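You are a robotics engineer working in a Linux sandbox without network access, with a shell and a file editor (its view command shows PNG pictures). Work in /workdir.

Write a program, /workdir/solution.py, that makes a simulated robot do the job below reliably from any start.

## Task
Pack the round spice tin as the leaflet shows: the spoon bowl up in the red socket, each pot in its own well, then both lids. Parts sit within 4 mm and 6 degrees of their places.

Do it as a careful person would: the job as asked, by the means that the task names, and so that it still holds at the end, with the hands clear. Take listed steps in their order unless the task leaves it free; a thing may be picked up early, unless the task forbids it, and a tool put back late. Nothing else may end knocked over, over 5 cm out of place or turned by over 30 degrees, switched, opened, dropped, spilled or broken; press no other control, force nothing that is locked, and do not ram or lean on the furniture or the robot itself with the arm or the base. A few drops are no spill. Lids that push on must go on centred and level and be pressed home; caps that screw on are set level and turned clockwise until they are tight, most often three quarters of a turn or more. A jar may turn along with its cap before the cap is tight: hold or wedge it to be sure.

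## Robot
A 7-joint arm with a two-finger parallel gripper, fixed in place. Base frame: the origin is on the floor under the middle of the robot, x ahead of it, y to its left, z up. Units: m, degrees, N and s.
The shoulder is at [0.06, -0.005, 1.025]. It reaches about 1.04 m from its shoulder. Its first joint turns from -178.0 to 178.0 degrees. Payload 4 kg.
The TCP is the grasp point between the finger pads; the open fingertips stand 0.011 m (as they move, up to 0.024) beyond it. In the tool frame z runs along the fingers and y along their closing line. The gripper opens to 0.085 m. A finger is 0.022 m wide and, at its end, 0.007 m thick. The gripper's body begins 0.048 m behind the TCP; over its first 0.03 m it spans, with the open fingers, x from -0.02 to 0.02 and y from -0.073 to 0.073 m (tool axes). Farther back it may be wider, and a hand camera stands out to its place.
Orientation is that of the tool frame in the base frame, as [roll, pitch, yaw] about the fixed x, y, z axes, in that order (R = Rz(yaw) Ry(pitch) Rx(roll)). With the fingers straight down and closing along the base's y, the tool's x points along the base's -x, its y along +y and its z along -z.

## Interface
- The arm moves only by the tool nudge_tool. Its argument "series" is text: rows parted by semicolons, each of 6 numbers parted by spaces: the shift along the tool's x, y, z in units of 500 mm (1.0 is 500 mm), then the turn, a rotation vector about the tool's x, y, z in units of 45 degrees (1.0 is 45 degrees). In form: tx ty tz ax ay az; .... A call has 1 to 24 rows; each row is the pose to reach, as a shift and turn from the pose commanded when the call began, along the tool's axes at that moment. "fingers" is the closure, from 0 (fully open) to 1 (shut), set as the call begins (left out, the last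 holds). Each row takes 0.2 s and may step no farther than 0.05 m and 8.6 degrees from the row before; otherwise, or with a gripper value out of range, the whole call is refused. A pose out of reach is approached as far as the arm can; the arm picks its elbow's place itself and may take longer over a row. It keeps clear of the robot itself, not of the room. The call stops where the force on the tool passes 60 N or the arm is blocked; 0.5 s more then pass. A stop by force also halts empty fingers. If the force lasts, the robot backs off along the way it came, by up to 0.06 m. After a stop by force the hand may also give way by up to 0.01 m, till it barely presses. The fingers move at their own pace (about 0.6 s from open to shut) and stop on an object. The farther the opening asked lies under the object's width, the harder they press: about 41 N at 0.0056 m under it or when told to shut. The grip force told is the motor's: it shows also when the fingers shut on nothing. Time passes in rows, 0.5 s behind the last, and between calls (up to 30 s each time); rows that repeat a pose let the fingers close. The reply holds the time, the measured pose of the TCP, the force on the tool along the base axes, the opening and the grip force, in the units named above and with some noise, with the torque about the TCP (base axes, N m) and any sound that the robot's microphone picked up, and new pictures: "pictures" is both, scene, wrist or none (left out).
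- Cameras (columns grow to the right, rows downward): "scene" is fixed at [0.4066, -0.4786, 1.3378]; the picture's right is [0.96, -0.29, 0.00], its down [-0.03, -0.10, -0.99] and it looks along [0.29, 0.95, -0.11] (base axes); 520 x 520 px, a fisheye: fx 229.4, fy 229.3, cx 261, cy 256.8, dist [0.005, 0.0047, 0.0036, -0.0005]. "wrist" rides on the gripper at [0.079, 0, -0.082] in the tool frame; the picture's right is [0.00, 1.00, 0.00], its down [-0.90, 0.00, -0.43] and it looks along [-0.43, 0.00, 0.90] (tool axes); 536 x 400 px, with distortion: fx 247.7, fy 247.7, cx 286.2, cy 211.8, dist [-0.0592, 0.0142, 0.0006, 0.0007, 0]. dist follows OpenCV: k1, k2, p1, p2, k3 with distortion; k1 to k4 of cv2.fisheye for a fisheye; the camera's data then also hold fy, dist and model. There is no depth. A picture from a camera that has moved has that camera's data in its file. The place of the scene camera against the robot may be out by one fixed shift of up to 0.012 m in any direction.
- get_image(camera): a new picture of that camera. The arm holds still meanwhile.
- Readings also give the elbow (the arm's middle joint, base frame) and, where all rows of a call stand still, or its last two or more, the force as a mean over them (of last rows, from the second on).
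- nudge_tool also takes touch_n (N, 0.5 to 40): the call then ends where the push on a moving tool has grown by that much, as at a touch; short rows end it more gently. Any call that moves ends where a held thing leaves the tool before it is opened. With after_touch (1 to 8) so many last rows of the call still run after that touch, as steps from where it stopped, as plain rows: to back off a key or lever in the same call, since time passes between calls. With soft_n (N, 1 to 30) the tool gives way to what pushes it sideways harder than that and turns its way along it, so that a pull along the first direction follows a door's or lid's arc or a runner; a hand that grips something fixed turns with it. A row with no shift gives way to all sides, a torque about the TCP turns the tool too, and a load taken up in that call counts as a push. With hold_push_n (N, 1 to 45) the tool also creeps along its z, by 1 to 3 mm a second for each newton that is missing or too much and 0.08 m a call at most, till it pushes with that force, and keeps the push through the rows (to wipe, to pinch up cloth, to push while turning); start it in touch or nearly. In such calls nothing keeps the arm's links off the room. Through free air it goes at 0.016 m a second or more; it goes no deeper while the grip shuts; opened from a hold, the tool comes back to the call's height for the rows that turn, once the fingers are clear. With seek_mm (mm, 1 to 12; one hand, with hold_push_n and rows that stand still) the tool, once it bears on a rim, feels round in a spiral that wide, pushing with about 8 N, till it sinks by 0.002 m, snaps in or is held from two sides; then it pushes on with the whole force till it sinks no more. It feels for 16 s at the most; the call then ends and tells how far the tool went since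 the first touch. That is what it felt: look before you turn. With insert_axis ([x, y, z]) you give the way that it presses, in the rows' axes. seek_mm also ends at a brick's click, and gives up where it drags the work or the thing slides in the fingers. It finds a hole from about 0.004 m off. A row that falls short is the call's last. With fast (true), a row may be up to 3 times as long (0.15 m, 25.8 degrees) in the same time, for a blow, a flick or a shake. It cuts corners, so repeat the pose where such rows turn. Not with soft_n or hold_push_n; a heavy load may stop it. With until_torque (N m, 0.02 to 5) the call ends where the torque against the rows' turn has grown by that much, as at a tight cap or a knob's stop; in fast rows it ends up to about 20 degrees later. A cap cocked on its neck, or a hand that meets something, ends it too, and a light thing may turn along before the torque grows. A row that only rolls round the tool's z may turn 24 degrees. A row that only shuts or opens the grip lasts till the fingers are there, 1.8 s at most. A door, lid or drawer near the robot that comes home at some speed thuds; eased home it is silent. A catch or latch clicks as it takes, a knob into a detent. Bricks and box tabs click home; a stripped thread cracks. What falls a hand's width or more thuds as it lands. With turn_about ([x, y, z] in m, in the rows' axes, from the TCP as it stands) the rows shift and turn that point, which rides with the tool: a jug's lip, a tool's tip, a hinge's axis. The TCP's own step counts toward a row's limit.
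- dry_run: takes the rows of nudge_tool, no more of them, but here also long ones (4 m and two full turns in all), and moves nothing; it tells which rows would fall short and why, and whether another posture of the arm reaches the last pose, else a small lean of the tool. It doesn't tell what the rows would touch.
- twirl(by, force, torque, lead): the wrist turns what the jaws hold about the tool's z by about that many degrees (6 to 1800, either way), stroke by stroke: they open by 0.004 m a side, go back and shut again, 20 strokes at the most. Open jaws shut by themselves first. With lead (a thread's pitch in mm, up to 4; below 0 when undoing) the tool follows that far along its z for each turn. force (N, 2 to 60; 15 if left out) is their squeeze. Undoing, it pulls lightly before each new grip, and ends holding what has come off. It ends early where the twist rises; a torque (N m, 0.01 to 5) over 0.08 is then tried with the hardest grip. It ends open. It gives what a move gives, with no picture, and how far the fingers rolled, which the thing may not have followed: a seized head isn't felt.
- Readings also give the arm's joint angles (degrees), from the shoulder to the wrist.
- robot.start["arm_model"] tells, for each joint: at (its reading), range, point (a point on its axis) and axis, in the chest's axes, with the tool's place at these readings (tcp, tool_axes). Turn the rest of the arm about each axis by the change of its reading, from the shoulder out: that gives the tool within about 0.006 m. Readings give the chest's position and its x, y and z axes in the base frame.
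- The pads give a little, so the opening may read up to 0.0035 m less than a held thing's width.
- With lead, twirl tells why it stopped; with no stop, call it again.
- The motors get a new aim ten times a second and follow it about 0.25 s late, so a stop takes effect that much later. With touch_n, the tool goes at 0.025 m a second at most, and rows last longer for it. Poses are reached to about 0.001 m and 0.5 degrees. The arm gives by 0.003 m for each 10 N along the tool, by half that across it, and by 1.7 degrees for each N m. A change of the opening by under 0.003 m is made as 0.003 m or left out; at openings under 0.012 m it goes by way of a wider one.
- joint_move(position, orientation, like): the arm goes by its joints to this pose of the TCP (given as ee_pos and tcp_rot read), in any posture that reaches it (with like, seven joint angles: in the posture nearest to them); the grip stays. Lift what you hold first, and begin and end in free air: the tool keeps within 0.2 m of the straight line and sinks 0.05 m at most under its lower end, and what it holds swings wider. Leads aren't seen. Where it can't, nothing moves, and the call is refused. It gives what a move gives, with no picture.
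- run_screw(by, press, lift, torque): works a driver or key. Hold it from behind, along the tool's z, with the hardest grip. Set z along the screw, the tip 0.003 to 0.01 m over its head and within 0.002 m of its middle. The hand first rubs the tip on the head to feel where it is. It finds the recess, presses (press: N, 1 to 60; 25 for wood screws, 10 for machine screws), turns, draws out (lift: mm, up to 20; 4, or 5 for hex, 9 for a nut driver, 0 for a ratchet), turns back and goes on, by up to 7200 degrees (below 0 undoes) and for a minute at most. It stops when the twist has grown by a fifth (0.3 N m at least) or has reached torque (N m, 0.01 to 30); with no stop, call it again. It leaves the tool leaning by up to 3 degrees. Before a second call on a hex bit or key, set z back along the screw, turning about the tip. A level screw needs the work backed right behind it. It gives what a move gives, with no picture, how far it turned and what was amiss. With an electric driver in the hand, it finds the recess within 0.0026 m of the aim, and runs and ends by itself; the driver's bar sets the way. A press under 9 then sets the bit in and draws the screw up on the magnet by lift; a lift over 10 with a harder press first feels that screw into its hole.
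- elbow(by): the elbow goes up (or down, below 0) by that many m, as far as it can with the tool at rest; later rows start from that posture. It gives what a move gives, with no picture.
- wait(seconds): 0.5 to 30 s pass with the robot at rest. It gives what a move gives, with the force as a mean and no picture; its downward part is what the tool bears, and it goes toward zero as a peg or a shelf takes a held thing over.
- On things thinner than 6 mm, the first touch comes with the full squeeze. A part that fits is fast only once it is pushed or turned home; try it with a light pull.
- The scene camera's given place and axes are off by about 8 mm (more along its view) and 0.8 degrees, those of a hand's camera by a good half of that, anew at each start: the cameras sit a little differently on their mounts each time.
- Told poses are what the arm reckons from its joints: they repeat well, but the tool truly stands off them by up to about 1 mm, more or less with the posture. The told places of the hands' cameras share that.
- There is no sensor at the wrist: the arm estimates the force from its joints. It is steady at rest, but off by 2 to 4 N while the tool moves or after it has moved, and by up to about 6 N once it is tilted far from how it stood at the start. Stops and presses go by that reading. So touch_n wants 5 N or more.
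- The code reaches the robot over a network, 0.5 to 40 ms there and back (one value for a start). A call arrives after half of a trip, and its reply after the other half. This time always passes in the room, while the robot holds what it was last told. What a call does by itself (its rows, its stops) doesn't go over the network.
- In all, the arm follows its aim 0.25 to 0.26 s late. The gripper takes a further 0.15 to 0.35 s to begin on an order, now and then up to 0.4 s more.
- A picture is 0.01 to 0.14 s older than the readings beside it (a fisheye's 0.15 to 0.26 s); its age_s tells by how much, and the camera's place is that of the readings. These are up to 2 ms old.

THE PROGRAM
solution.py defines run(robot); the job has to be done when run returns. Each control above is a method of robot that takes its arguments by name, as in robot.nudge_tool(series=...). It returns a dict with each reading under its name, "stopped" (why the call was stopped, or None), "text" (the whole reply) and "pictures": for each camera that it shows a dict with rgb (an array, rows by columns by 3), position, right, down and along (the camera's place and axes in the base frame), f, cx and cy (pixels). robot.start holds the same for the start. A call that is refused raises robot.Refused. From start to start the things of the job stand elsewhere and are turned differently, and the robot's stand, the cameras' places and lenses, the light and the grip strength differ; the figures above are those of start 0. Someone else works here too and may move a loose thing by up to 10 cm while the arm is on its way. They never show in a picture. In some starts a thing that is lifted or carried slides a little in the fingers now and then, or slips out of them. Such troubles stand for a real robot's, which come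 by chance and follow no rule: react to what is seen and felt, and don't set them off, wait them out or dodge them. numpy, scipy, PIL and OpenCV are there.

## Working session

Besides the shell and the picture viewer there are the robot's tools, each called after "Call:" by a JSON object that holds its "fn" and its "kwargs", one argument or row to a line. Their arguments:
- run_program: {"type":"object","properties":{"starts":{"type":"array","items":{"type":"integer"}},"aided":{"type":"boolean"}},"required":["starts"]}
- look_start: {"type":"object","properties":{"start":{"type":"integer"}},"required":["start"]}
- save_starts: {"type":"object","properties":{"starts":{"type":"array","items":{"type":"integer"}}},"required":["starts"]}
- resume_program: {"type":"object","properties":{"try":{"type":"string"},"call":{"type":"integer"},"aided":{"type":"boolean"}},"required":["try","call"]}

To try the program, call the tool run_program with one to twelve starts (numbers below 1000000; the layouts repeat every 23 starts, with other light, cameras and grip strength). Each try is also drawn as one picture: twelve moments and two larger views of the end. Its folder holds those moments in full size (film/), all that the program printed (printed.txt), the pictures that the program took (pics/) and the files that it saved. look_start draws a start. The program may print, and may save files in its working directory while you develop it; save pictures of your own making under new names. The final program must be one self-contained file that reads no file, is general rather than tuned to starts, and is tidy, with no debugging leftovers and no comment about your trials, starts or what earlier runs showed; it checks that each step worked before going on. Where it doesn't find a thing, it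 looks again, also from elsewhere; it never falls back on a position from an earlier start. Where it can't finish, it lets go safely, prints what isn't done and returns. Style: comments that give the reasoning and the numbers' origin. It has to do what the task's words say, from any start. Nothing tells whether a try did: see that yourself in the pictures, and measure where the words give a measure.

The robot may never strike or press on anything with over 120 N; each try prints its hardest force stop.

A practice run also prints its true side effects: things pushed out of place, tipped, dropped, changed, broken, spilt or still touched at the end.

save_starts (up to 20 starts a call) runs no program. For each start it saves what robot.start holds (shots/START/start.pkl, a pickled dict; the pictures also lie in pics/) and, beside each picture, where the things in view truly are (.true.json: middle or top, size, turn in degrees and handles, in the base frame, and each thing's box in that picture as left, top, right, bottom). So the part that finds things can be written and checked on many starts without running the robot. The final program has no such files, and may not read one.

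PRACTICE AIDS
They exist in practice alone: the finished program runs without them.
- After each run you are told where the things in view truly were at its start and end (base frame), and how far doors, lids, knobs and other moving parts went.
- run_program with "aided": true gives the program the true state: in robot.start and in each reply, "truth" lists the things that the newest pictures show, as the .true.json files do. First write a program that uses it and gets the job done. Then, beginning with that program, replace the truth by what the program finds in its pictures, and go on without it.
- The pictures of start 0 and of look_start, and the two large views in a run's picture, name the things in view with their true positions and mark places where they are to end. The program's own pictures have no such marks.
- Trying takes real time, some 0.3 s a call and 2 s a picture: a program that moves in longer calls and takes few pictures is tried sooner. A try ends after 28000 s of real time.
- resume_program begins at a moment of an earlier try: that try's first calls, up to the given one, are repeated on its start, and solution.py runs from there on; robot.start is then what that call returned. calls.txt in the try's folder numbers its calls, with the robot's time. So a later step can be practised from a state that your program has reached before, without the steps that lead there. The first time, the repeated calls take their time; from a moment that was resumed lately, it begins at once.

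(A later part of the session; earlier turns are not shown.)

```bash
cd /workdir && ls && wc -l src/*.py && cat mk.sh && cat src/a_base.py src/b_vision.py
```

```text
S.pkl
aided.py
ba.py
base.py
cal.py
col.py
core.py
dev.py
e1.py
ed.py
explore1.py
lay.pkl
lf.py
logs.py
m2.pkl
mk.sh
mont.py
mounts.pkl
pics
prof.py
rl.py
runs
shots
sm.py
solution.py
sp.py
src
src_v1
src_v2
src_v3
src_v4
start0
sweep.py
sweep2.py
t1.py
t10.py
t11.py
t12.py
t13.py
t14.py
t15.py
t16.py
t17.py
t18.py
t19.py
t2.py
t20.py
t21.py
t22.py
t23.py
t24.py
t25.py
t26.py
t26b.py
t26c.py
t26d.py
t27.py
t28.py
t29.py
t3.py
t30.py
t31.py
t32.py
t33.py
t34.py
t35.py
t36.py
t37.py
t38.py
t39.py
t4.py
t5.py
t6.py
t7.py
t7b.py
t8.py
t9.py
v
x_pot.py
x_spoon.py
x_turn.py
  167 src/a_base.py
  299 src/b_vision.py
  118 src/c_things.py
  338 src/d_scene.py
   93 src/e_arm.py
  396 src/f_job.py
   62 src/z_debug.py
 1473 total
#!/bin/sh
cd /workdir; cat src/[a-f]_*.py > core.py
if [ "$1" = final ]; then cp core.py solution.py; else cat core.py src/z_debug.py $1 > solution.py; fi
python -c "import solution"; wc -l core.py
"""Packs the round spice tin as its leaflet shows: the spoon, the seven pots, then both lids.

All seeing is done with the hand camera. It first calibrates its own mount; things are then found
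by fitting their known outlines to the pictures' edges, and pots are told apart by colour. Each part
is looked at before the grasp, in the hand and in its place, and is lowered by touch. A step that
fails is repeated from a new look.

Lengths are in m and angles in degrees. The parts' sizes were measured in calibrated close-ups.
"""
import copy
import itertools
from collections import Counter, namedtuple

import cv2
import numpy as np
from scipy.optimize import least_squares, linear_sum_assignment
from scipy.spatial.transform import Rotation

UP = np.array([0.0, 0.0, 1.0])


class Trouble(Exception):
    """A step did not work out."""


# ---------------------------------------------------------------------------------------- geometry

def wrap(angle):
    return (angle + 180) % 360 - 180


def unit(angle):
    """Level unit vector(s) at that angle from x."""
    a = np.radians(angle)
    return np.stack([np.cos(a), np.sin(a), np.zeros_like(a)], -1)


def bearing(v):
    return np.degrees(np.arctan2(v[1], v[0]))


def level(v):
    """Length of the level part."""
    return np.linalg.norm(np.asarray(v)[..., :2], axis=-1)


def turn(axes, angles):
    return Rotation.from_euler(axes, angles, degrees=True).as_matrix()


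def rotvec(matrix):
    return Rotation.from_matrix(matrix).as_rotvec(degrees=True)


def spin(vector):
    return Rotation.from_rotvec(vector, degrees=True).as_matrix()


class Pose(namedtuple('Pose', 'at axes')):
    """A point and three axes (the matrix's columns)."""

    def __call__(self, points):
        return self.at + np.asarray(points) @ self.axes.T

    def __matmul__(self, other):
        return Pose(self(other.at), self.axes @ other.axes)

    def inverse(self):
        return Pose(-self.axes.T @ self.at, self.axes.T)

    def shifted(self, by):
        return Pose(self.at + by, self.axes)

    def at_height(self, z):
        return Pose(np.r_[self.at[:2], z], self.axes)

    @property
    def tilt(self):
        return np.degrees(np.arccos(np.clip(self.axes[2, 2], -1, 1)))


def upright(at, yaw=0.0):
    return Pose(np.array(at, float), turn('z', yaw))


# ----------------------------------------------------------------------------------- the arm's build

SHOULDER = np.array([0.06, -0.005, 1.025])
UPPER_ARM, FOREARM, WRIST_TO_TCP = 0.4208, 0.3143, 0.3095       # from the robot's arm model
CAMERA = np.array([0.077, 0.0, -0.082])                         # in the tool frame; for aiming only
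CAMERA_TILT = 25.4                                              # toward the fingers
OPEN = 0.085
RELEASE = 0.007                                                 # added to the opening to let go
EMPTY = 0.002                                                   # the thinnest part, the spoon's bowl, reads 2.9 mm


def attitude(side, lean):
    """Tool axes with the camera toward `side` and the fingers tipped that way by `lean`."""
    return turn('z', side) @ turn('y', -lean) @ np.diag([1.0, -1.0, -1.0])


def heading(tool):
    """The `side` of a tool pose, read from its closing line."""
    return bearing(tool.axes[:, 1]) + 90


def leaning(tool):
    """The `lean` of a tool pose."""
    return np.degrees(np.arctan2(tool.axes[2, 0], -tool.axes[2, 2]))


def azimuth(point):
    return bearing(point - SHOULDER)


def twist(tool):
    """The heading against the arm's plane, which is about the last joint's angle."""
    return wrap(heading(tool) - azimuth(tool.at))


def reachable(tool):
    """Whether the arm gets there elbow up, not quite stretched and with the wrist bent under 110.

    The upper arm has to lean forward: when it stands upright, the shoulder may flip over.
    """
    wrist = tool.at - WRIST_TO_TCP * tool.axes[:, 2] - SHOULDER
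    far = np.linalg.norm(wrist)
    if not 0.3 < far < UPPER_ARM + FOREARM - 0.013:
        return False
    out = wrist / far
    along = (UPPER_ARM ** 2 - FOREARM ** 2 + far ** 2) / (2 * far)
    elbow = along * out + np.sqrt(UPPER_ARM ** 2 - along ** 2) * (UP - out * out[2]) / level(out)
    return (elbow @ unit(bearing(wrist)) > UPPER_ARM * np.sin(np.radians(5))
            and (wrist - elbow) @ tool.axes[:, 2] > FOREARM * np.cos(np.radians(110)))


def nearest(tool, allowed):
    """That pose, drawn in toward the robot or pushed out as little as it takes to be allowed."""
    out = unit(azimuth(tool.at))
    others = (tool.shifted(sign * far * out) for far in np.arange(0, 0.2, 0.005) for sign in (-1, 1))
    return next(filter(allowed, others), tool)


def fingertip(gap):
    """How far the tips stand beyond the TCP: 11 mm when open, more as their 57 mm links swing in."""
    return 0.011 + np.sqrt(0.0571 ** 2 - (0.0376 - (OPEN - gap) / 2) ** 2) - 0.0437


def finger_pieces(gap):
    """The fingers at this opening as convex pieces, each as its corners in the tool frame."""
    y, z = gap / 2, fingertip(gap)
    pieces = [(0.0110, [(y, z), (y + 0.007, z), (y + 0.009, z - 0.038), (y, z - 0.038)]),
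              (0.0140, [(y + 0.008, z - 0.030), (y + 0.031, z - 0.046), (y + 0.031, z - 0.056),
                        (y + 0.003, z - 0.050)]),
              (0.0195, [(y + 0.002, z - 0.040), (y + 0.015, z - 0.040), (0.024, -0.078), (0.006, -0.078)]),
              (0.0140, [(y + 0.018, z - 0.047), (y + 0.031, z - 0.047), (0.073, -0.072), (0.04, -0.09)])]
    return [np.array([(x, sign * py, pz) for py, pz in profile for x in (-half, half)])
            for half, profile in pieces for sign in (1, -1)]


def hand_points(gap):
    """Points all over the fingers, the wrist and the camera, for keeping clear of things."""
    fingers = [np.linspace(c, np.roll(c, 2, 0), 8).reshape(-1, 3) for c in finger_pieces(gap)]
    fingers += [edges[::2] * (0, 1, 1) for edges in fingers]
    wrist = [0.045 * unit(np.arange(0.0, 360, 20)) + z * UP for z in np.arange(-0.075, -0.3, -0.02)]
    camera = CAMERA + list(itertools.product((-0.02, 0, 0.02), (-0.03, 0, 0.03), (-0.03, -0.01, 0.01)))
    return np.concatenate(fingers + wrist + [camera])


# ------------------------------------------------------------------------------------------ seeing

BOARD_COLOUR = np.array([0.33, 0.44, 0.57])      # as parts of the white pot's red, green and blue


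def edge_field(image, seen):
    """Per pixel: the edge's direction as a doubled-angle vector, about 1 long at a clean edge; and `seen`.

    Each edge is weighed against its surroundings and the picture's own grain, so that the faint
    outline of the clear lid counts like a glaring one, whatever the light.
    """
    image = cv2.GaussianBlur(image.astype(np.float32), (0, 0), 0.9)
    gx, gy = np.atleast_3d(cv2.Scharr(image, -1, 1, 0), cv2.Scharr(image, -1, 0, 1))
    xx, yy, xy = (gx * gx).sum(2), (gy * gy).sum(2), (gx * gy).sum(2)
    power = xx + yy
    grain = np.percentile(power[seen], 30) if seen.any() else 1.0
    weight = seen / (0.5 * power + 1.5 * cv2.GaussianBlur(power, (0, 0), 2.5) + 6 * grain + 1e-3)
    return np.dstack([(xx - yy) * weight, 2 * xy * weight, seen]).astype(np.float32)


def tool_pose(reply):
    return Pose(np.array(reply['ee_pos']), turn('xyz', reply['tcp_rot']))


class View:
    """A picture of the hand camera. `mount` is the camera's true pose as seen from its told one."""

    def __init__(self, reply, mount, white=None):
        pic = reply['pictures']['wrist']
        self.image = np.ascontiguousarray(pic['rgb'], np.uint8)
        self.lens = np.array([[pic['f'], 0, pic['cx']], [0, pic.get('fy', pic['f']), pic['cy']], [0, 0, 1.0]])
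        self.dist = np.array(pic.get('dist', np.zeros(5)), float)
        u, _, vt = np.linalg.svd(np.c_[pic['right'], pic['down'], pic['along']])    # the axes come rounded
        self.camera = Pose(np.array(pic['position']), u @ vt) @ mount
        self.tool = tool_pose(reply)
        self.fields = {}
        self.seen = np.zeros(self.image.shape[:2], bool)
        self.seen[4:-4, 4:-4] = True
        for corners in finger_pieces(reply['finger_gap']):
            self.seen &= ~self.covered(self.tool(corners))
        self.white = self.find_white(white)

    def covered(self, points):
        """The pixels within the hull of these points, and 2 more all round."""
        cover = np.zeros(self.seen.shape, np.uint8)
        cv2.fillConvexPoly(cover, cv2.convexHull(np.round(self.project(points)).astype(np.int32)), 1)
        return cv2.dilate(cover, np.ones((5, 5), np.uint8)) > 0

    def find_white(self, known):
        """What white looks like in this light, judged by the board: the bluest thing about."""
        pixels = (cv2.blur(self.image, (5, 5))[self.seen] + 1.0) / BOARD_COLOUR
        blue = np.log(pixels[:, 2] / pixels[:, 0])
        if known is None:       # a look over the table, of which the board fills a tenth
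            return np.median(pixels[blue > np.percentile(blue, 94) - 0.12], 0)
        board = np.abs(blue - np.log(known[2] / known[0])) < 0.08        # only the exposure changes
        return known * (np.median(pixels[board, 1]) / known[1] if board.mean() > 0.05 else 1)

    def variant(self, image=None, seen=None):
        other = copy.copy(self)
        other.image = self.image if image is None else image
        other.seen = self.seen if seen is None else self.seen & seen
        other.fields = {}
        return other

    def brass(self):
        """The picture as green less blue, in which the spoon stands out of the grey tin and red socket."""
        return self.variant(image=(self.image @ ([0, 100, -100] / self.white)).astype(np.float32))

    def project(self, points):
        q = (points - self.camera.at) @ self.camera.axes
        z = np.maximum(q[..., 2], 0.005)
        x, y = q[..., 0] / z, q[..., 1] / z
        r2 = np.minimum(x * x + y * y, 4.0)     # the lens model holds only inside the picture
        k1, k2, p1, p2, k3 = self.dist
        g = 1 + r2 * (k1 + r2 * (k2 + r2 * k3))
        u = x * g + 2 * p1 * x * y + p2 * (r2 + 2 * x * x)
        v = y * g + 2 * p2 * x * y + p1 * (r2 + 2 * y * y)
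        return np.stack([u * self.lens[0, 0] + self.lens[0, 2], v * self.lens[1, 1] + self.lens[1, 2]], -1)

    def rays(self, pixels):
        """Unit rays through these pixels, in the camera's axes."""
        flat = cv2.undistortPointsIter(np.asarray(pixels, float).reshape(-1, 1, 2), self.lens, self.dist,
                                       None, None, (cv2.TERM_CRITERIA_COUNT, 20, 0))[:, 0]
        rays = np.c_[flat, np.ones(len(flat))]
        return rays / np.linalg.norm(rays, axis=1, keepdims=True)

    def sample(self, points):
        """The picture's values at a two-dimensional array of points, and which of those are seen."""
        pixels = self.project(points).astype(np.float32)
        return (cv2.remap(self.image, pixels, None, cv2.INTER_LINEAR),
                cv2.remap(self.seen.astype(np.uint8), pixels, None, cv2.INTER_NEAREST) > 0)

    def field(self, blur):
        if blur not in self.fields:
            self.fields[blur] = (cv2.GaussianBlur(self.field(0), (0, 0), blur) if blur
                                 else edge_field(self.image, self.seen))
        return self.fields[blur]


def calibrate(views):
    """How the camera truly sits on its mount, which is told only to about 10 mm and 1 degree.

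    With the right mount, the rays to a speck of the room from any two arm poses meet. Also gives
    the number of ray pairs that then meet within half a pixel.
    """
    sift = cv2.SIFT_create(nfeatures=1500, contrastThreshold=0.015)
    specks = []
    for view in views:
        grey = cv2.cvtColor(view.image, cv2.COLOR_RGB2GRAY)
        grey = cv2.convertScaleAbs(grey, alpha=200 / max(np.percentile(grey, 98), 1))
        keys, marks = sift.detectAndCompute(grey, view.seen.astype(np.uint8))
        if len(keys) > 10:
            # OpenCV's SIFT doubles the picture first, which shifts its points by a quarter pixel.
            specks.append((view.camera, view.rays(np.array([k.pt for k in keys]) - 0.25), marks))
    pairs = []
    for (one, rays, marks), (other, other_rays, other_marks) in itertools.combinations(specks, 2):
        match = np.array([(m.queryIdx, m.trainIdx) for m, n in cv2.BFMatcher().knnMatch(marks, other_marks, k=2)
                          if m.distance < 0.65 * n.distance])
        if len(match) >= 8 and np.linalg.norm(one.at - other.at) > 0.03:
            pairs.append((one, rays[match[:, 0]], other, other_rays[match[:, 1]]))

    def misses(x):
        mount = Pose(x[:3] / 1000, spin(x[3:] / 10))     # mm and tenths of a degree
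        out = [x / 100]                                  # keeps a poorly shown figure near zero
        for one, rays, other, other_rays in pairs:
            one, other = one @ mount, other @ mount
            a, b = rays @ one.axes.T, other_rays @ other.axes.T
            na, nb = np.cross(other.at - one.at, a), np.cross(other.at - one.at, b)
            out.append(views[0].lens[0, 0] * (na * b).sum(1) / np.sqrt((na ** 2 + nb ** 2).sum(1)))
        return np.concatenate(out)

    x = np.zeros(6)
    for pixels in (3, 1, 0.4):
        x = least_squares(misses, x, loss='cauchy', f_scale=pixels).x
    return Pose(x[:3] / 1000, spin(x[3:] / 10)), int((np.abs(misses(x)[6:]) < 0.5).sum())


# An outline is a list of pieces. A piece takes the eye's place in the thing's own frame and gives
# points on the edges seen from there, with their directions.

def ring(radius, z, drop=0.0, count=48, centre=(0.0, 0.0)):
    """A circle about the thing's z; on the side facing the eye it shows `drop` lower (a cylinder)."""
    normals = unit(np.arange(count) * 360.0 / count)
    points = np.r_[centre[:2], z] + radius * normals

    def piece(eye):
        facing = ((eye - points) * normals).sum(1) > 0
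        return points - np.outer(facing * drop, UP), np.cross(UP, normals)
    return piece


def line(start, end, count):
    points, way = np.linspace(start, end, count), np.subtract(end, start)
    return lambda eye: (points, np.tile(way / np.linalg.norm(way), (count, 1)))


def cylinder(radius, low, high, fillet, count):
    """The silhouette of a cylinder about the thing's z whose edges are rounded by `fillet`."""
    normals = unit(np.arange(3 * count) * 120.0 / count)
    ways = np.cross(UP, normals)

    def piece(eye):
        grazed = unit(bearing(eye) + np.degrees(np.arccos(min(radius / level(eye), 1))) * np.array([1, -1]))
        parts = [(radius * grazed + z * UP, [UP, UP]) for z in np.linspace(low + fillet, high - fillet, count)]
        for z, end in ((low + fillet, -1), (high - fillet, 1)):
            cores = (radius - fillet) * normals + z * UP
            out = np.cross(ways, eye - cores)
            out /= np.linalg.norm(out, axis=1, keepdims=True) * np.where(out[:, 2:] * end > 0, 1, -1)
            shown = (out * normals).sum(1) > 0
            parts.append(((cores + fillet * out)[shown], ways[shown]))
        return [np.concatenate(part) for part in zip(*parts)]
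    return piece


def seam(radius, z):
    """A line round a cylinder, as far as it faces the eye."""
    normals = unit(np.arange(0.0, 360, 7.5))

    def piece(eye):
        shown = normals[normals @ eye > radius]
        return radius * shown + z * UP, np.cross(UP, shown)
    return piece


def trace(outline, eye):
    return [np.concatenate(part) for part in zip(*(piece(eye) for piece in outline))]


def support(views, outline, pose, changes=np.zeros((1, 6)), blur=0):
    """How well the pictures' edges follow the outline: 0 by chance, 0.5 to 0.8 for the real thing.

    One figure for each change of the pose (a shift and a turn, in the pose's own axes).
    """
    places, axes = pose(changes[:, :3])[:, None], (pose.axes @ spin(changes[:, 3:])).transpose(0, 2, 1)
    total = seen = size = 0
    for view in views:
        points, ways = trace(outline, pose.inverse()(view.camera.at))
        points = places + points @ axes
        pixels = view.project(points)
        du, dv = np.moveaxis(view.project(points + 1e-4 * ways @ axes) - pixels, -1, 0)
        field = cv2.remap(view.field(blur), pixels.astype(np.float32), None, cv2.INTER_LINEAR)
        along = (field[..., 0] * (dv * dv - du * du) - field[..., 1] * 2 * du * dv) / (du * du + dv * dv + 1e-12)
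        total, seen, size = total + along.sum(1), seen + field[..., 2].sum(1), size + points.shape[1]
    # A pose gains nothing by hiding: at least a quarter of the outline counts as seen.
    return total / np.maximum(seen, size / 4)


def fit(views, outline, pose, shift, turning=(0, 0, 0), pivot=0.0, blurs=(2, 2, 1, 1, 1, 0, 0, 0, 0)):
    """The pose near this one that the edges support best, and that support.

    `shift` and `turning` tell how far off it may be along and about its own axes; it turns about a
    point `pivot` over its origin. Poses are drawn round it; the best tenth is kept and drawn round
    again, on ever sharper edges.
    """
    rng = np.random.default_rng(0)
    scale = np.diag(np.r_[np.broadcast_to(shift, 3), turning])
    free = scale.diagonal() > 0
    scale[3:, :3] = np.cross(pivot * UP, np.radians(scale[3:, 3:]))
    mean, cover = np.zeros(6), np.eye(6)
    for blur in blurs:
        draws = rng.multivariate_normal(mean, cover, 240) * free
        # Straying costs a little, or a chance edge would settle what one picture hardly shows.
        scores = support(views, outline, pose, draws @ scale, blur) - 0.004 * (draws ** 2).sum(1)
        best = draws[np.argsort(-scores)[:24]]
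        cover = 0.75 * (best - mean).T @ (best - mean) / len(best) + 0.1 * cover
        mean = best.mean(0)
    pose = pose @ Pose((mean @ scale)[:3], spin((mean @ scale)[3:]))
    return pose, float(support(views, outline, pose)[0])


def camera_advance(views, gap):
    """How much farther forward the camera sits than these views have it.

    The arm's own errors leave up to 3 mm of that to `calibrate`. The open pads, which look the same
    in all views, tell it to 0.5 mm by their apparent size.
    """
    y, z = gap / 2, fingertip(gap) + 0.0007
    corners = np.array([(0.01, y + 0.0075, z - 0.035), (0.01, y + 0.0075, z), (0.01, y, z), (-0.01, y, z),
                        (-0.01, y, z - 0.035)])
    pads = [line(0.9 * a + 0.1 * b, 0.1 * a + 0.9 * b, 12)
            for pad in (corners, corners * (1, -1, 1)) for a, b in zip(pad, pad[1:])]
    still = views[0].variant(image=np.median([view.image for view in views], 0))
    still.seen = np.ones_like(still.seen)
    pose, score = fit([still], pads, still.tool, 0.0015)
    return (still.tool.at - pose.at) @ still.camera.axes[:, 2] if score > 0.5 else 0.0


def scan(views, outline, z, area, count, turns=(np.eye(3),), eye=UP):
    """The `count` likeliest poses with their origin at height z; `area` is two opposite corners.

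    The outline is flattened onto that height as it looks from `eye`, given from its origin.
    """
    def flatten(points):
        return (eye + (points - eye) * eye[2] / (eye[2] - points[:, 2:]))[:, :2]

    step = 0.0015
    shapes = [[part @ axes.T for part in trace(outline, axes.T @ eye)] for axes in turns]
    shapes = [(flatten(points), (flatten(points + 1e-4 * ways) - flatten(points)).T) for points, ways in shapes]
    half = int(max(level(points).max() for points, _ in shapes) / step) + 2
    xs, ys = (np.arange(low - half * step, high + half * step, step) for low, high in zip(*area))
    grid = np.stack(np.meshgrid(xs, ys, [z], indexing='ij'), -1)[:, :, 0]
    field = cv2.GaussianBlur(sum(edge_field(*view.sample(grid)) for view in views), (0, 0), 0.8)
    scores = []
    for points, ways in shapes:
        doubled = 2 * np.radians(bearing(ways))
        kernel = np.zeros((2 * half + 1, 2 * half + 1, 3), np.float32)
        np.add.at(kernel, tuple(np.round(points.T / step).astype(int) + half),
                  np.c_[np.cos(doubled), -np.sin(doubled), np.ones(len(points))])
        a, b, seen = (cv2.filter2D(field[..., k], -1, kernel[..., k])[half:-half, half:-half] for k in range(3))
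        scores.append((a + b) / np.maximum(seen, len(points) * max(0.6, len(views) / 4)))
    best = np.max(scores, 0)
    peaks = np.argwhere((best == cv2.dilate(best, np.ones((13, 13), np.uint8))) & (best > 0.1))
    peaks = peaks[np.argsort(-best[tuple(peaks.T)])[:count]]
    return [Pose(grid[i + half, j + half], turns[np.argmax([s[i, j] for s in scores])]) for i, j in peaks]


def along_sight(views, outline, pose, eye):
    """For a pose seen from that eye: the height and slope that all views support best, and that support."""
    sight = pose.inverse()(eye) / (eye - pose.at)[2]
    changes = np.array([(*sight * rise, 0, slope, 0) for rise in np.arange(-0.015, 0.016, 0.003)
                        for slope in range(-15, 16, 5)])
    scores = support(views, outline, pose, changes, 1)
    best = changes[np.argmax(scores)]
    return pose @ Pose(best[:3], spin(best[3:])), scores.max()


def colour(views, points):
    """Red less green and green less blue, as parts of the three's sum; and that sum's logarithm.

    Taken from the darker half of the samples, since the lamp's glare can whiten most of a lid.
    """
    samples = np.concatenate([values[seen] / view.white for view in views
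                              for values, seen in [view.sample(points[None])]])
    if len(samples) < len(points) / 4:
        return np.full(3, 9.0)
    r, g, b = np.median(samples[np.argsort(samples.sum(1))[:len(samples) // 2 + 1]], 0) + 0.02
    return np.array([(r - g) / (r + g + b), (g - b) / (r + g + b), np.log(r + g + b)])
```

```bash
cd /workdir && cat src/c_things.py src/d_scene.py
```

```text
# -------------------------------------------------------------------------------------- the things

BOARD_HEIGHT = 0.789        # a first guess only: the height of the tin's rim settles it
BOARD_THICKNESS = 0.009
WORK_AREA = (0.38, -0.55), (0.92, 0.85)      # the part of the table that the arm can serve

# The leaflet's steps in order, and each pot's well: its angle from the red socket, anticlockwise
# from above (None: the middle one).
WELLS = {'red': 150, 'yellow': -150, 'white': None, 'brown': 90, 'green': -90, 'orange': 30, 'black': -30}
STEPS = ['spoon', *WELLS, 'clear lid', 'steel lid']

# As `colour` gives them.
COLOURS = {'red': (0.37, 0.03, 0.2), 'yellow': (0.11, 0.26, 0.55), 'white': (-0.01, 0.0, 1.1),
           'brown': (0.10, 0.08, 0.1), 'green': (-0.10, 0.18, 0.35), 'orange': (0.28, 0.15, 0.45),
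           'black': (0.0, -0.02, -0.3), 'rest': (0.08, 0.11, 0.35), 'spoon': (0.10, 0.27, -0.1)}

# The tin's frame: the origin in the middle of its rim, x toward the socket.
TIN_HEIGHT = 0.0857
TIN_FLOOR = 0.004 - TIN_HEIGHT
SOCKET_MOUTH = np.array([0.078, 0.0, 0.029 - TIN_HEIGHT])
RIM = [ring(0.0928, 0, count=64), ring(0.096, 0, count=64)]
# The spoon's handle has this play each way in the socket. Its bowl weighs it outward, so it stands
# upright only against the socket's outer side.
SPOON_PLAY = 0.0014
SPOON_SPOT = np.array([SOCKET_MOUTH[0] + SPOON_PLAY, 0.0, 0.0])


def well(name):
    return np.zeros(3) if WELLS[name] is None else 0.061 * unit(WELLS[name])


def tin_inside(packed):
    """The edges that tell how the tin is turned: its empty wells and the lids of the packed pots."""
    return [ring(0.0248, TIN_FLOOR + POT.foot, 0.0058, 32, well(name)) if name in packed
            else ring(0.030, TIN_FLOOR + 0.0105, 0, 32, well(name)) for name in WELLS if WELLS[name] is not None]


def spoon_bowl(eye):
    """A flat ellipsoid beside the handle's axis. Its outline is that of a ball, stretched."""
    middle, size = np.array([-0.0015, 0, 0]), np.array([0.0015, 0.008, 0.011])
    sight = (eye - middle) / size
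    across = np.cross(UP, sight) / level(sight)
    upward = np.cross(sight, across) / np.linalg.norm(sight)
    c, s, _ = unit(np.arange(-60.0, 241, 12.5)).T[:, :, None]       # the handle joins below
    ways = size * (c * upward - s * across)
    return middle + size * (c * across + s * upward), ways / np.linalg.norm(ways, axis=1, keepdims=True)


def spoon_handle(length, count):
    """The handle's flanks down to `length` under the bowl's middle; it widens from 4.4 to 6.6 mm."""
    depth = np.linspace(0.013, length, count)

    def piece(eye):
        across = np.cross(UP, eye) / level(eye)
        half = np.hypot(np.interp(depth, (0.012, 0.047), (0.0022, 0.0033)) * across[1], 0.0017 * across[0])
        middle, flank = np.outer(-depth, UP), np.outer(half, across)
        return np.r_[middle + flank, middle - flank], np.tile(UP, (2 * count, 1))
    return piece


# outline: what shows of it as it stands; held: what shows of it in the hand; foot: how far its
# origin lies over its underside; knob: how far over its origin the knob begins; width: the knob's;
# radius: its own; seat: its origin's height over the tin's rim when in place; entry: how far over
# that it begins to go in; slack: how far short of its seat it may be let go, to drop in by itself.
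Kind = namedtuple('Kind', 'outline held foot knob width radius seat entry slack')

POT_TOP = [ring(0.0248, 0, 0.0058), ring(0.0072, 0.016, 0.016, 16)]         # origin: middle of its lid
POT = Kind(POT_TOP, POT_TOP + [ring(0.0245, -0.0345)], foot=0.0383, knob=0.0, width=0.0148, radius=0.0255,
           seat=TIN_FLOOR + 0.0383, entry=0.012, slack=0.005)
CLEAR_TOP = [ring(0.0922, 0, 0.002, 64), ring(0.008, 0.013, 0, 24)]
CLEAR_LID = Kind(CLEAR_TOP, CLEAR_TOP, foot=0.002, knob=0.001, width=0.016, radius=0.092,
                 seat=0.066 - TIN_HEIGHT, entry=0.022, slack=0.004)
STEEL_TOP = [ring(0.097, 0, 0.002, 64), ring(0.0875, 0, 0, 32), ring(0.012, 0.0235, 0.019, 24)]
STEEL_LID = Kind(STEEL_TOP, STEEL_TOP, foot=0.0105, knob=0.0055, width=0.0237, radius=0.097,
                 seat=0.0885 - TIN_HEIGHT, entry=0.008, slack=0.006)
# The spoon's origin is the middle of its bowl, with x toward the back of the bowl. It has no
# knob, so it is held by the bowl's edges.
SPOON = Kind([spoon_bowl, spoon_handle(0.025, 8)],
             [spoon_bowl, spoon_handle(0.045, 14), line((0.0012, -0.002, -0.047), (0.0012, 0.002, -0.047), 10)],
             foot=0.047, knob=-0.006, width=0.016, radius=0.009, seat=TIN_FLOOR + 0.047, entry=0.025, slack=0.004)
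KINDS = {'spoon': SPOON, **{name: POT for name in WELLS}, 'clear lid': CLEAR_LID, 'steel lid': STEEL_LID}

# A pot or the spoon that has fallen over lies with its x up. The likely heights of its origin over
# the board, each with its tilt: a pot may lie on its side, on its knob, or anyhow on the wells and pots
# in the tin; the spoon may lie flat, lean or lie on its rest, or stick in its hole.
FALLEN = 25     # a thing that stands leans by half of that at most
POT_FALLS = [(0.021, 90), (0.012, 138)]
TIN_FALLS = [*itertools.product((0.04, 0.068), (25, 55, 90, 120)), (0.09, 25)]
SPOON_FALLS = [(0.0, 90), (0.002, 120), (0.025, 65), (0.025, 90), (0.05, 35)]
HANDLE_MIDDLE, HANDLE_WIDTH = np.array([0, 0, -0.028]), 0.006
BODY_MIDDLE, BODY_WIDTH = np.array([0, 0, -0.019]), 0.0496
LYING_POT = [cylinder(0.0248, -0.0383, 0, 0.0023, 14), seam(0.0253, -0.0065), cylinder(0.0074, 0, 0.016, 0.001, 6)]

# The spoon's rest is a 40 mm square block, 22 mm high; the spoon's tip stands 4 mm over its foot.
REST_HEIGHT = 0.022
REST = [line(0.02 * unit(a) + 0.018 * unit(a + 90), 0.02 * unit(a) - 0.018 * unit(a + 90), 12)
        for a in (0.0, 90.0, 180.0, 270.0)]

# The leaflet is an A3 sheet that leans back by 29 degrees; the origin is the middle of its foot.
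LEAFLET_HALF = 0.211
LEAFLET_SLOPE = turn('y', 29) @ UP
LEAFLET = [line((0, -0.2, 0), (0, 0.2, 0), 16)] + [
    line((0, y, 0) + 0.01 * LEAFLET_SLOPE, (0, y, 0) + 0.2 * LEAFLET_SLOPE, 16) for y in (-LEAFLET_HALF, LEAFLET_HALF)]

FACE = np.concatenate([r * unit(np.arange(0.0, 360, 15)) for r in (0.012, 0.016, 0.019)])   # beside a knob
BOWL = np.array([(-0.0015, y, z) for y in np.linspace(-0.004, 0.004, 5) for z in np.linspace(-0.006, 0.006, 7)])


def colour_miss(measured, name):
    """How far a colour lies from the named thing's, in units of the scatter between pictures.

    Glare and shade pale a colour by up to 40 % but leave its hue.
    """
    hue, bright = np.array(COLOURS[name][:2]), COLOURS[name][2]
    strength = np.clip(measured[:2] @ hue / (hue @ hue), 0.6, 1.25)
    return float(np.hypot(np.linalg.norm(measured[:2] - strength * hue) / 0.02, (measured[2] - bright) / 0.3))


def tips_past(point, depth, width, axes):
    """The tool with those axes whose fingertips, shut on that width, reach `depth` past the point."""
    return Pose(point - (fingertip(width) - depth) * axes[:, 2], axes)


def grip_pose(kind, side, lean, depth=0.012):
    """The tool that holds a thing, in the thing's frame."""
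    axes, sin, cos = attitude(side, lean), abs(np.sin(np.radians(lean))), np.cos(np.radians(lean))
    if kind is SPOON:
        # Off the pads' middle, which keeps the knuckles from the tin's wall; and over most of the bowl.
        return tips_past(0.0065 * axes[:, 0], 0.009, kind.width, axes)
    # The knob passes between the pads, and the fingers stay 2 mm off the lid under it.
    middle = (kind.knob + 0.002 + 0.011 * sin + max(depth * cos, -kind.radius * cos)) * UP
    return tips_past(middle, depth, kind.width, axes)


def fallen_spoon_grips():
    """Ways to take the spoon by its handle, each with its width and a cost: it needs a second grip."""
    for side, lean in itertools.product((0, 180), (75, 90, 105)):
        axes = attitude(side, lean if side else -lean)
        yield tips_past(HANDLE_MIDDLE, 0.004, HANDLE_WIDTH, axes), HANDLE_WIDTH, 500 + abs(lean - 90)


def fallen_pot_grips(tilt):
    """Ways to take a pot by its body, or by its knob unless that points down; each with its width and a cost.

    It is the easier to stand up, the more the hand comes from the knob's side.
    """
    for slant, roll, depth in itertools.product(range(-45, 31, 15), (0, 25, -25), (0.01, 0.004)):
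        lean = tilt + slant
        cost = (abs(slant) + abs(roll)) / 3 + max(lean - 60, 0) - 1000 * depth
        if lean < 110:
            for middle in (BODY_MIDDLE, BODY_MIDDLE - 0.012 * UP):
                yield tips_past(middle, depth, BODY_WIDTH, attitude(180 + roll, lean)), BODY_WIDTH, cost
            if tilt < 100:
                yield grip_pose(POT, 180 + roll, lean, depth), POT.width, cost + 5


def square(centre, half):
    return centre[:2] - half, centre[:2] + half


def best_of(found):
    """The (pose, support) pair with the most support."""
    return max(found, key=lambda pair: pair[1], default=(None, 0))


def cheapest(plans):
    """The (tool pose, cost) pair with the least cost."""
    return min(plans, key=lambda plan: plan[1])


class Scene:
    """Where things are, as last seen, and which hand poses that allows."""

    def __init__(self):
        self.board = BOARD_HEIGHT
        self.tin = self.leaflet = self.rest = None
        self.poses = {}         # the spoon, pots and lids, wherever they are
        self.homes = {}         # where each stood before the hand touched it; only these may have fallen
        self.packed = []

    # ------------------------------------------------------------------------------- finding things

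    def find_tin(self, views, area):
        """Searches for the rim; the tin's turn stays as it was."""
        pose, score = best_of(fit(views, RIM, pose, (0.002, 0.002, 0.003))
                              for pose in scan(views, RIM, self.board + TIN_HEIGHT, area, 2))
        if score < 0.4:
            return False
        self.tin = Pose(pose.at, self.tin.axes if self.tin else np.eye(3))
        return True

    def follow_tin(self, view, height=0.001):
        """Refines the tin's place; False if it is no longer there."""
        pose, score = fit([view], RIM, self.tin, (0.001, 0.001, height), blurs=(1, 1, 0, 0, 0, 0))
        if score < 0.45 or level(pose.at - self.tin.at) > 0.004:
            return False
        self.tin = pose.at_height(self.tin.at[2])
        return True

    def orient_tin(self, view):
        """The wells give the tin's turn but for sixths of a circle; the red socket settles those."""
        inside = tin_inside(self.packed)
        turns = np.outer(np.arange(-30, 30, 1.5), (0, 0, 0, 0, 0, 1))
        tin = self.tin @ upright((0, 0, 0), turns[np.argmax(support([view], inside, self.tin, turns, 1)), 5])
        if not self.homes:      # later on the socket may be hidden, and the turn is known
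            sixths = [tin @ upright((0, 0, 0), 60 * k) for k in range(6)]
            red = np.array([colour([view], pose(SOCKET_MOUTH + 0.3 * FACE))[0] for pose in sixths])
            red[red > 1] = 0        # hidden
            if red.max() < np.sort(red)[-2] + 0.05:
                return False
            tin = sixths[np.argmax(red)]
        turned, score = fit([view], inside, tin, 0.0005, (0, 0, 1), blurs=(1, 0, 0, 0, 0))
        self.tin = Pose(self.tin.at, turned.axes)
        return score > 0.2

    def find_leaflet(self, views):
        """It stands behind the tin, along the board; the hand has to keep off it."""
        foot = upright((0, 0, self.board - BOARD_THICKNESS))
        places = np.array([(x, y, 0, 0, 0, 0) for x in np.arange(0.6, 0.95, 0.005)
                           for y in np.arange(-0.4, 0.8, 0.007)])
        scores = np.concatenate([support(views, LEAFLET, foot, part, 2) for part in np.array_split(places, 8)])
        foot = foot.shifted(places[np.argmax(scores), :3])
        self.leaflet = fit(views, LEAFLET, foot, (0.003, 0.003, 0), (0, 0, 1))[0]

    def stands(self, pose, foot, raised=0.008):
        """Whether a thing with its origin there is on the table, the board or something that much higher."""
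        return -BOARD_THICKNESS - 0.006 < pose.at[2] - foot - self.board < raised

    def inside(self, pose):
        return level(pose.at - self.tin.at) < 0.096

    def candidates(self, views, name, area, count):
        """Standing things of that kind, with their support. Once handled, it may be askew or on the tin."""
        kind, handled = KINDS[name], name in self.homes
        heights = [self.board + kind.foot - (BOARD_THICKNESS / 2 if kind is POT else 0)]
        heights += [self.tin.at[2] + kind.seat + over for over in (0, kind.entry) if handled]
        found = [fit(views, kind.outline, pose, (0.002, 0.002, 0.004), (3 * handled, 3 * handled, 0))
                 for z in heights for pose in scan(views, kind.outline[:1], z, area, count)]
        return sorted(((pose, score) for pose, score in found
                       if score > 0.27 and self.stands(pose, kind.foot, 0.1 if handled else 0.008)),
                      key=lambda pair: -pair[1])

    def find_pots(self, views, name, area):
        """Gives each colour to one of the pots in sight, so that all fit best."""
        found = [(pose, score) for pose, score in self.candidates(views, name, area, 14)
                 if not self.inside(pose) or support(views, POT_TOP[1:], pose)[0] > 0.35]    # wells have no knob
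        found = [f for k, f in enumerate(found) if all(level(f[0].at - g[0].at) > 0.03 for g in found[:k])]
        shades = [colour(views, pose(FACE)) for pose, _ in found]
        # In units of the colours' scatter, a poor outline costs up to 3 and leaving a colour out 4.5.
        doubts = [10 * max(0.57 - score, 0) for _, score in found]
        cost = [[colour_miss(shade, pot) + doubt for shade, doubt in zip(shades, doubts)] + [4.5] * len(WELLS)
                for pot in WELLS]
        return {pot: found[k][0] for pot, k in zip(WELLS, linear_sum_assignment(cost)[1]) if k < len(found)}

    def find_lid(self, views, name, area):
        """Plates and saucers are round too, so the knob has to show as well."""
        pose, score = best_of((pose, score + support(views, KINDS[name].outline[-1:], pose)[0])
                              for pose, score in self.candidates(views, name, area, 3))
        return {name: pose} if score > 0.75 else {}

    def find_spoon(self, views, name, area):
        """From above the spoon is a mere sliver, so it is looked for in its wooden rest."""
        turns = [turn('z', angle) for angle in range(-40, 50, 10)]
        found = [fit(views, REST, pose, 0.002, (0, 0, 4))
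                 for pose in scan(views, REST, self.board + REST_HEIGHT, area, 4, turns)]
        rest, score = best_of((pose, score) for pose, score in found if self.stands(pose, REST_HEIGHT)
                              and colour_miss(colour(views, pose(0.85 * FACE)), 'rest') < 2.5)
        if score < 0.4:
            return {}
        self.rest, pose = rest, rest.at_height(self.board + 0.004 + SPOON.foot)
        if name in self.homes:      # at first it is square to the rest; if it slid back in, it may face anywhere
            hole = upright((0, 0, -0.038))
            pose, score = best_of(fit(views, SPOON.outline, pose @ Pose(hole.at, turn('yz', angles)) @ hole.inverse(),
                                      (0.0007, 0.0007, 0), (3, 5, 10), hole.at[2])
                                  for angles in itertools.product((-9, 9), range(0, 360, 30)))
        return {name: pose} if score >= 0.4 else {}

    def find_fallen(self, views, name, area):
        """A lying thing looks different from each side, so the area is searched in tiles of 9 cm."""
        outline, farthest = (SPOON.held, 0.33) if name == 'spoon' else (LYING_POT, 0.6)
        guesses = []
        for view, x, y in itertools.product(views, *(np.arange(low + 0.04, high, 0.09) for low, high in zip(*area))):
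            over_tin = level((x, y) - self.tin.at[:2]) < 0.12
            for height, tilt in SPOON_FALLS if name == 'spoon' else POT_FALLS + TIN_FALLS * int(over_tin):
                tile = np.array([x, y, self.board + height])
                eye = view.camera.at - tile
                if level(tile - SHOULDER) > 0.85 or np.linalg.norm(eye) > farthest or level(eye) > 0.8 * eye[2]:
                    continue        # out of reach, too small to tell, or seen at too flat an angle
                turns = [turn('zyz', (180, tilt, side)) for side in range(0, 360, 10)]
                guesses += [along_sight(views, outline, pose, view.camera.at)
                            for pose in scan([view], outline, tile[2], square(tile, 0.045), 2, turns, eye)
                            if self.plausible(view, name, pose)]
        guesses.sort(key=lambda pair: -pair[1])
        pose, score = best_of(fit(views, outline, pose, 0.0015, (4, 4, 0), -0.02) for pose, _ in guesses[:20])
        return {name: pose} if score > 0.4 else {}

    def plausible(self, view, name, pose):
        """A fallen spoon has to be of brass; a fallen pot must not be one of the standing ones."""
        if name == 'spoon':
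            return colour_miss(colour([view], pose(BOWL)), name) < 3
        return all(np.linalg.norm(pose(BODY_MIDDLE) - place(BODY_MIDDLE)) > 0.025
                   for other, place in self.others(name).items() if other in WELLS)

    def find(self, views, name, area):
        """Searches the area for that thing; notes it and any other pots that turn up."""
        kind = KINDS[name]
        finder = self.find_pots if kind is POT else self.find_spoon if kind is SPOON else self.find_lid
        found = finder(views, name, area)
        if name in self.homes and name not in found and 'lid' not in name:
            found.update(self.find_fallen(views, name, area))
        self.poses.update({other: pose for other, pose in found.items() if other not in self.packed})
        return name in found

    def confirm(self, views, name):
        """Refines a thing's pose from close by; False if the newest view doesn't show it there."""
        kind, known, handled = KINDS[name], self.poses[name], name in self.homes
        outline = kind.outline
        if known.tilt > FALLEN:
            outline = kind.held if kind is SPOON else LYING_POT
            pose, _ = fit(views, outline, known, 0.0015, (3, 4, 0), -0.02)
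        elif kind is SPOON:
            pose, _ = fit(views, outline, known, (0.0015, 0.0015, 0), (2 * handled,) * 3)
        else:
            pose, _ = fit(views, outline, known, (0.001, 0.001, 0.002), (handled, handled, 0))
        if support(views[-1:], outline, pose)[0] < 0.35 or level(pose.at - known.at) > 0.005:
            return False
        self.poses[name] = pose
        return True

    def goal(self, name):
        """The thing's place in the tin; the spoon's hollow faces the wall, as on the leaflet."""
        at = SPOON_SPOT if name == 'spoon' else well(name) if name in WELLS else np.zeros(3)
        return self.tin @ upright(at + KINDS[name].seat * UP, 180)

    def others(self, name):
        """The poses of the other parts."""
        poses = {**self.poses, **{other: self.goal(other) for other in self.packed}}
        return {other: pose for other, pose in poses.items() if other != name}

    def seated(self, view, name):
        """Whether the view shows a pot or lid in its place. One picture tells height and tilt only for a lid.

        An empty well is as round as a pot, so the knob has to show: it scores over 0.2, a well under.
        """
        goal, outline, is_lid = self.goal(name), KINDS[name].outline, name not in WELLS
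        knob = outline[-1:]
        pose, score = fit([view], outline + 2 * knob, goal, (0.0015, 0.0015, 0.002 * is_lid), (is_lid, is_lid, 0))
        return (score > 0.25 and support([view], knob, pose)[0] > 0.2
                and np.linalg.norm(pose.at - goal.at) < 0.0035 and pose.tilt < 3)

    # ------------------------------------------------------------------------------ choosing poses

    def off_leaflet(self, points):
        q = self.leaflet.inverse()(points)
        front = q @ np.cross(LEAFLET_SLOPE, (0, 1, 0))
        return np.hypot(np.maximum(front, 0), np.maximum(np.abs(q[:, 1]) - LEAFLET_HALF, 0)).min()

    def room(self, tool, hand, name):
        """How far the hand's points stay from everything but the named thing."""
        points = tool(hand)

        def off(centre, inner, outer, top):
            r = level(points - centre)
            return np.hypot(np.maximum(np.maximum(inner - r, r - outer), 0), np.maximum(points[:, 2] - top, 0)).min()

        rim = self.tin.at
        if self.inside(tool):       # there is a ledge, 22 mm down, for the clear lid
            gaps = [off(rim, 0.0928, 0.13, rim[2]), off(rim, 0.089, 0.13, rim[2] - 0.022)]
        else:
            gaps = [off(rim, 0, 0.096, rim[2])]
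        for other, (at, _) in self.others(name).items():
            kind = KINDS[other]
            gaps += [off(at, 0, kind.radius, at[2] + kind.knob), off(at, 0, kind.width / 2, at[2] + kind.knob + 0.018)]
        if self.rest:
            q = self.rest.inverse()(points)
            gaps.append(np.linalg.norm(np.maximum(np.c_[np.abs(q[:, :2]) - 0.02, q[:, 2]], 0), axis=1).min())
        ground = points[hand[:, 2] < -0.03, 2].min(initial=np.inf) - self.board      # the fingertips may touch it
        return min(*gaps, ground, self.off_leaflet(points))

    def aloft(self, tool, name=None, grip=None):
        """That pose raised until the hand and what it holds pass well over the tin's rim."""
        hanging = tool.at[2] - tool(hand_points(0.02))[:, 2].min()
        if name:
            hanging = max(hanging, tool.at[2] - (tool @ grip.inverse()).at[2] + KINDS[name].foot)
        return tool.at_height(max(tool.at[2], self.tin.at[2] + hanging + 0.022))

    def strain(self, tool, hand, name, grip, least):
        """A cost for working in that pose, which rises as room or reach get tight."""
        if abs(twist(tool)) > 170 or not reachable(tool):
            return np.inf
        high = self.aloft(tool, name, grip)
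        room, drawn_in = self.room(tool, hand, name), level(nearest(high, reachable).at - high.at)
        if room < least or drawn_in > 0.025:
            return np.inf
        return 2000 * max(0.008 - room, 0) + 1500 * drawn_in + abs(twist(tool)) / 15

    def plan_placing(self, name, grip, goal, sides=range(0, 360, 15), least=0.0001, gap=0.0):
        """The cheapest tool pose that puts the held thing at the goal, and its cost."""
        hand = hand_points(max(KINDS[name].width, gap) + RELEASE)
        if name == 'spoon':
            # Pushed onto the socket's floor it would swivel, so it is let go over it, as high as the
            # knuckles need. The socket is 25 mm deep and guides it from there.
            # The hand fits in one way only, even if the spoon has turned in it.
            for drop in np.arange(0.0015, 0.014, 0.001):
                tool = goal @ upright(drop * UP, -90 * round(heading(grip) / 90)) @ grip
                cost = self.strain(tool, hand, name, grip, least) + 8000 * drop
                if cost < np.inf:
                    break
            return tool, cost
        tools = [goal @ upright((0, 0, 0), side - heading(goal @ grip)) @ grip for side in sides]    # it is round
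        return cheapest((tool, self.strain(tool, hand, name, grip, least)) for tool in tools)

    def plan_setting_down(self, name, grip, gap):
        """The cheapest tool pose that sets the held thing down where it or one like it stood, and its cost."""
        spots, shorts = [self.homes[name]], [0]
        if name in WELLS:
            # The table ends 11 cm short of the line of the lids and the middle pots; a pot keeps well off that edge.
            edge = np.median([pose.at[0] for pose in {**self.poses, **self.homes}.values()]) - 0.11
            spots = [upright(np.maximum(home.at, (edge + 0.04, -np.inf, 0)))
                     for other, home in self.homes.items() if other in WELLS]
            shorts = range(0, 31, 10)       # taken lying, it may be let go tilted: it tips over only past 48 degrees
        foot, plans = upright(-KINDS[name].foot * UP), []
        for spot, short in itertools.product(spots, shorts):
            tilted = foot @ Pose(np.zeros(3), spin(-short * grip.axes[:, 1])) @ foot.inverse() @ grip
            tool, cost = self.plan_placing(name, tilted, spot, least=0.004, gap=gap)
            plans.append((tool, cost + 3 * short + abs(leaning(tool))))
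        return cheapest(plans)

    def grips(self, name):
        """Ways to hold a thing, each with the width that it has there and what that costs later on."""
        kind, pose = KINDS[name], self.poses[name]
        if pose.tilt > FALLEN:
            yield from fallen_spoon_grips() if kind is SPOON else fallen_pot_grips(pose.tilt)
            if kind is POT or pose.at[2] < self.board + 0.016:      # the fingers would ride over a bowl on the ground
                return
        # A thing stays upright only if the hand leans the same at both ends, and far places need a lean.
        ahead = azimuth(pose.at) - bearing(pose.axes[:, 0])
        for lean in range(-20, 50, 5):
            # Only a leaning camera sees the tin past the steel lid's edge.
            cost = abs(lean - (25 if kind is STEEL_LID else 0)) + 10 * (lean < 0)
            cost += self.plan_placing(name, grip_pose(kind, 0, lean), self.goal(name), least=0.0007)[1]
            for side in (0, 180) if kind is SPOON else ahead + np.arange(0, 360, 15):
                yield grip_pose(kind, side, lean), kind.width, cost + 100 * (kind is SPOON and side == 180)

    def plan_grasp(self, name):
        """The grip, width and opening that suit both the thing's present place and its goal, if there are any."""
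        best = np.inf, None, None, None
        for grip, width, later in sorted(self.grips(name), key=lambda way: way[2]):
            for spare in (0.022, 0.012, RELEASE) if later < best[0] else ():
                cost = self.strain(self.poses[name] @ grip, hand_points(width + spare), name, grip, 0.0005)
                cost += later + 800 * (0.022 - spare)
                if cost < best[0]:
                    best = cost, grip, width, width + spare
        return best[1:]
```

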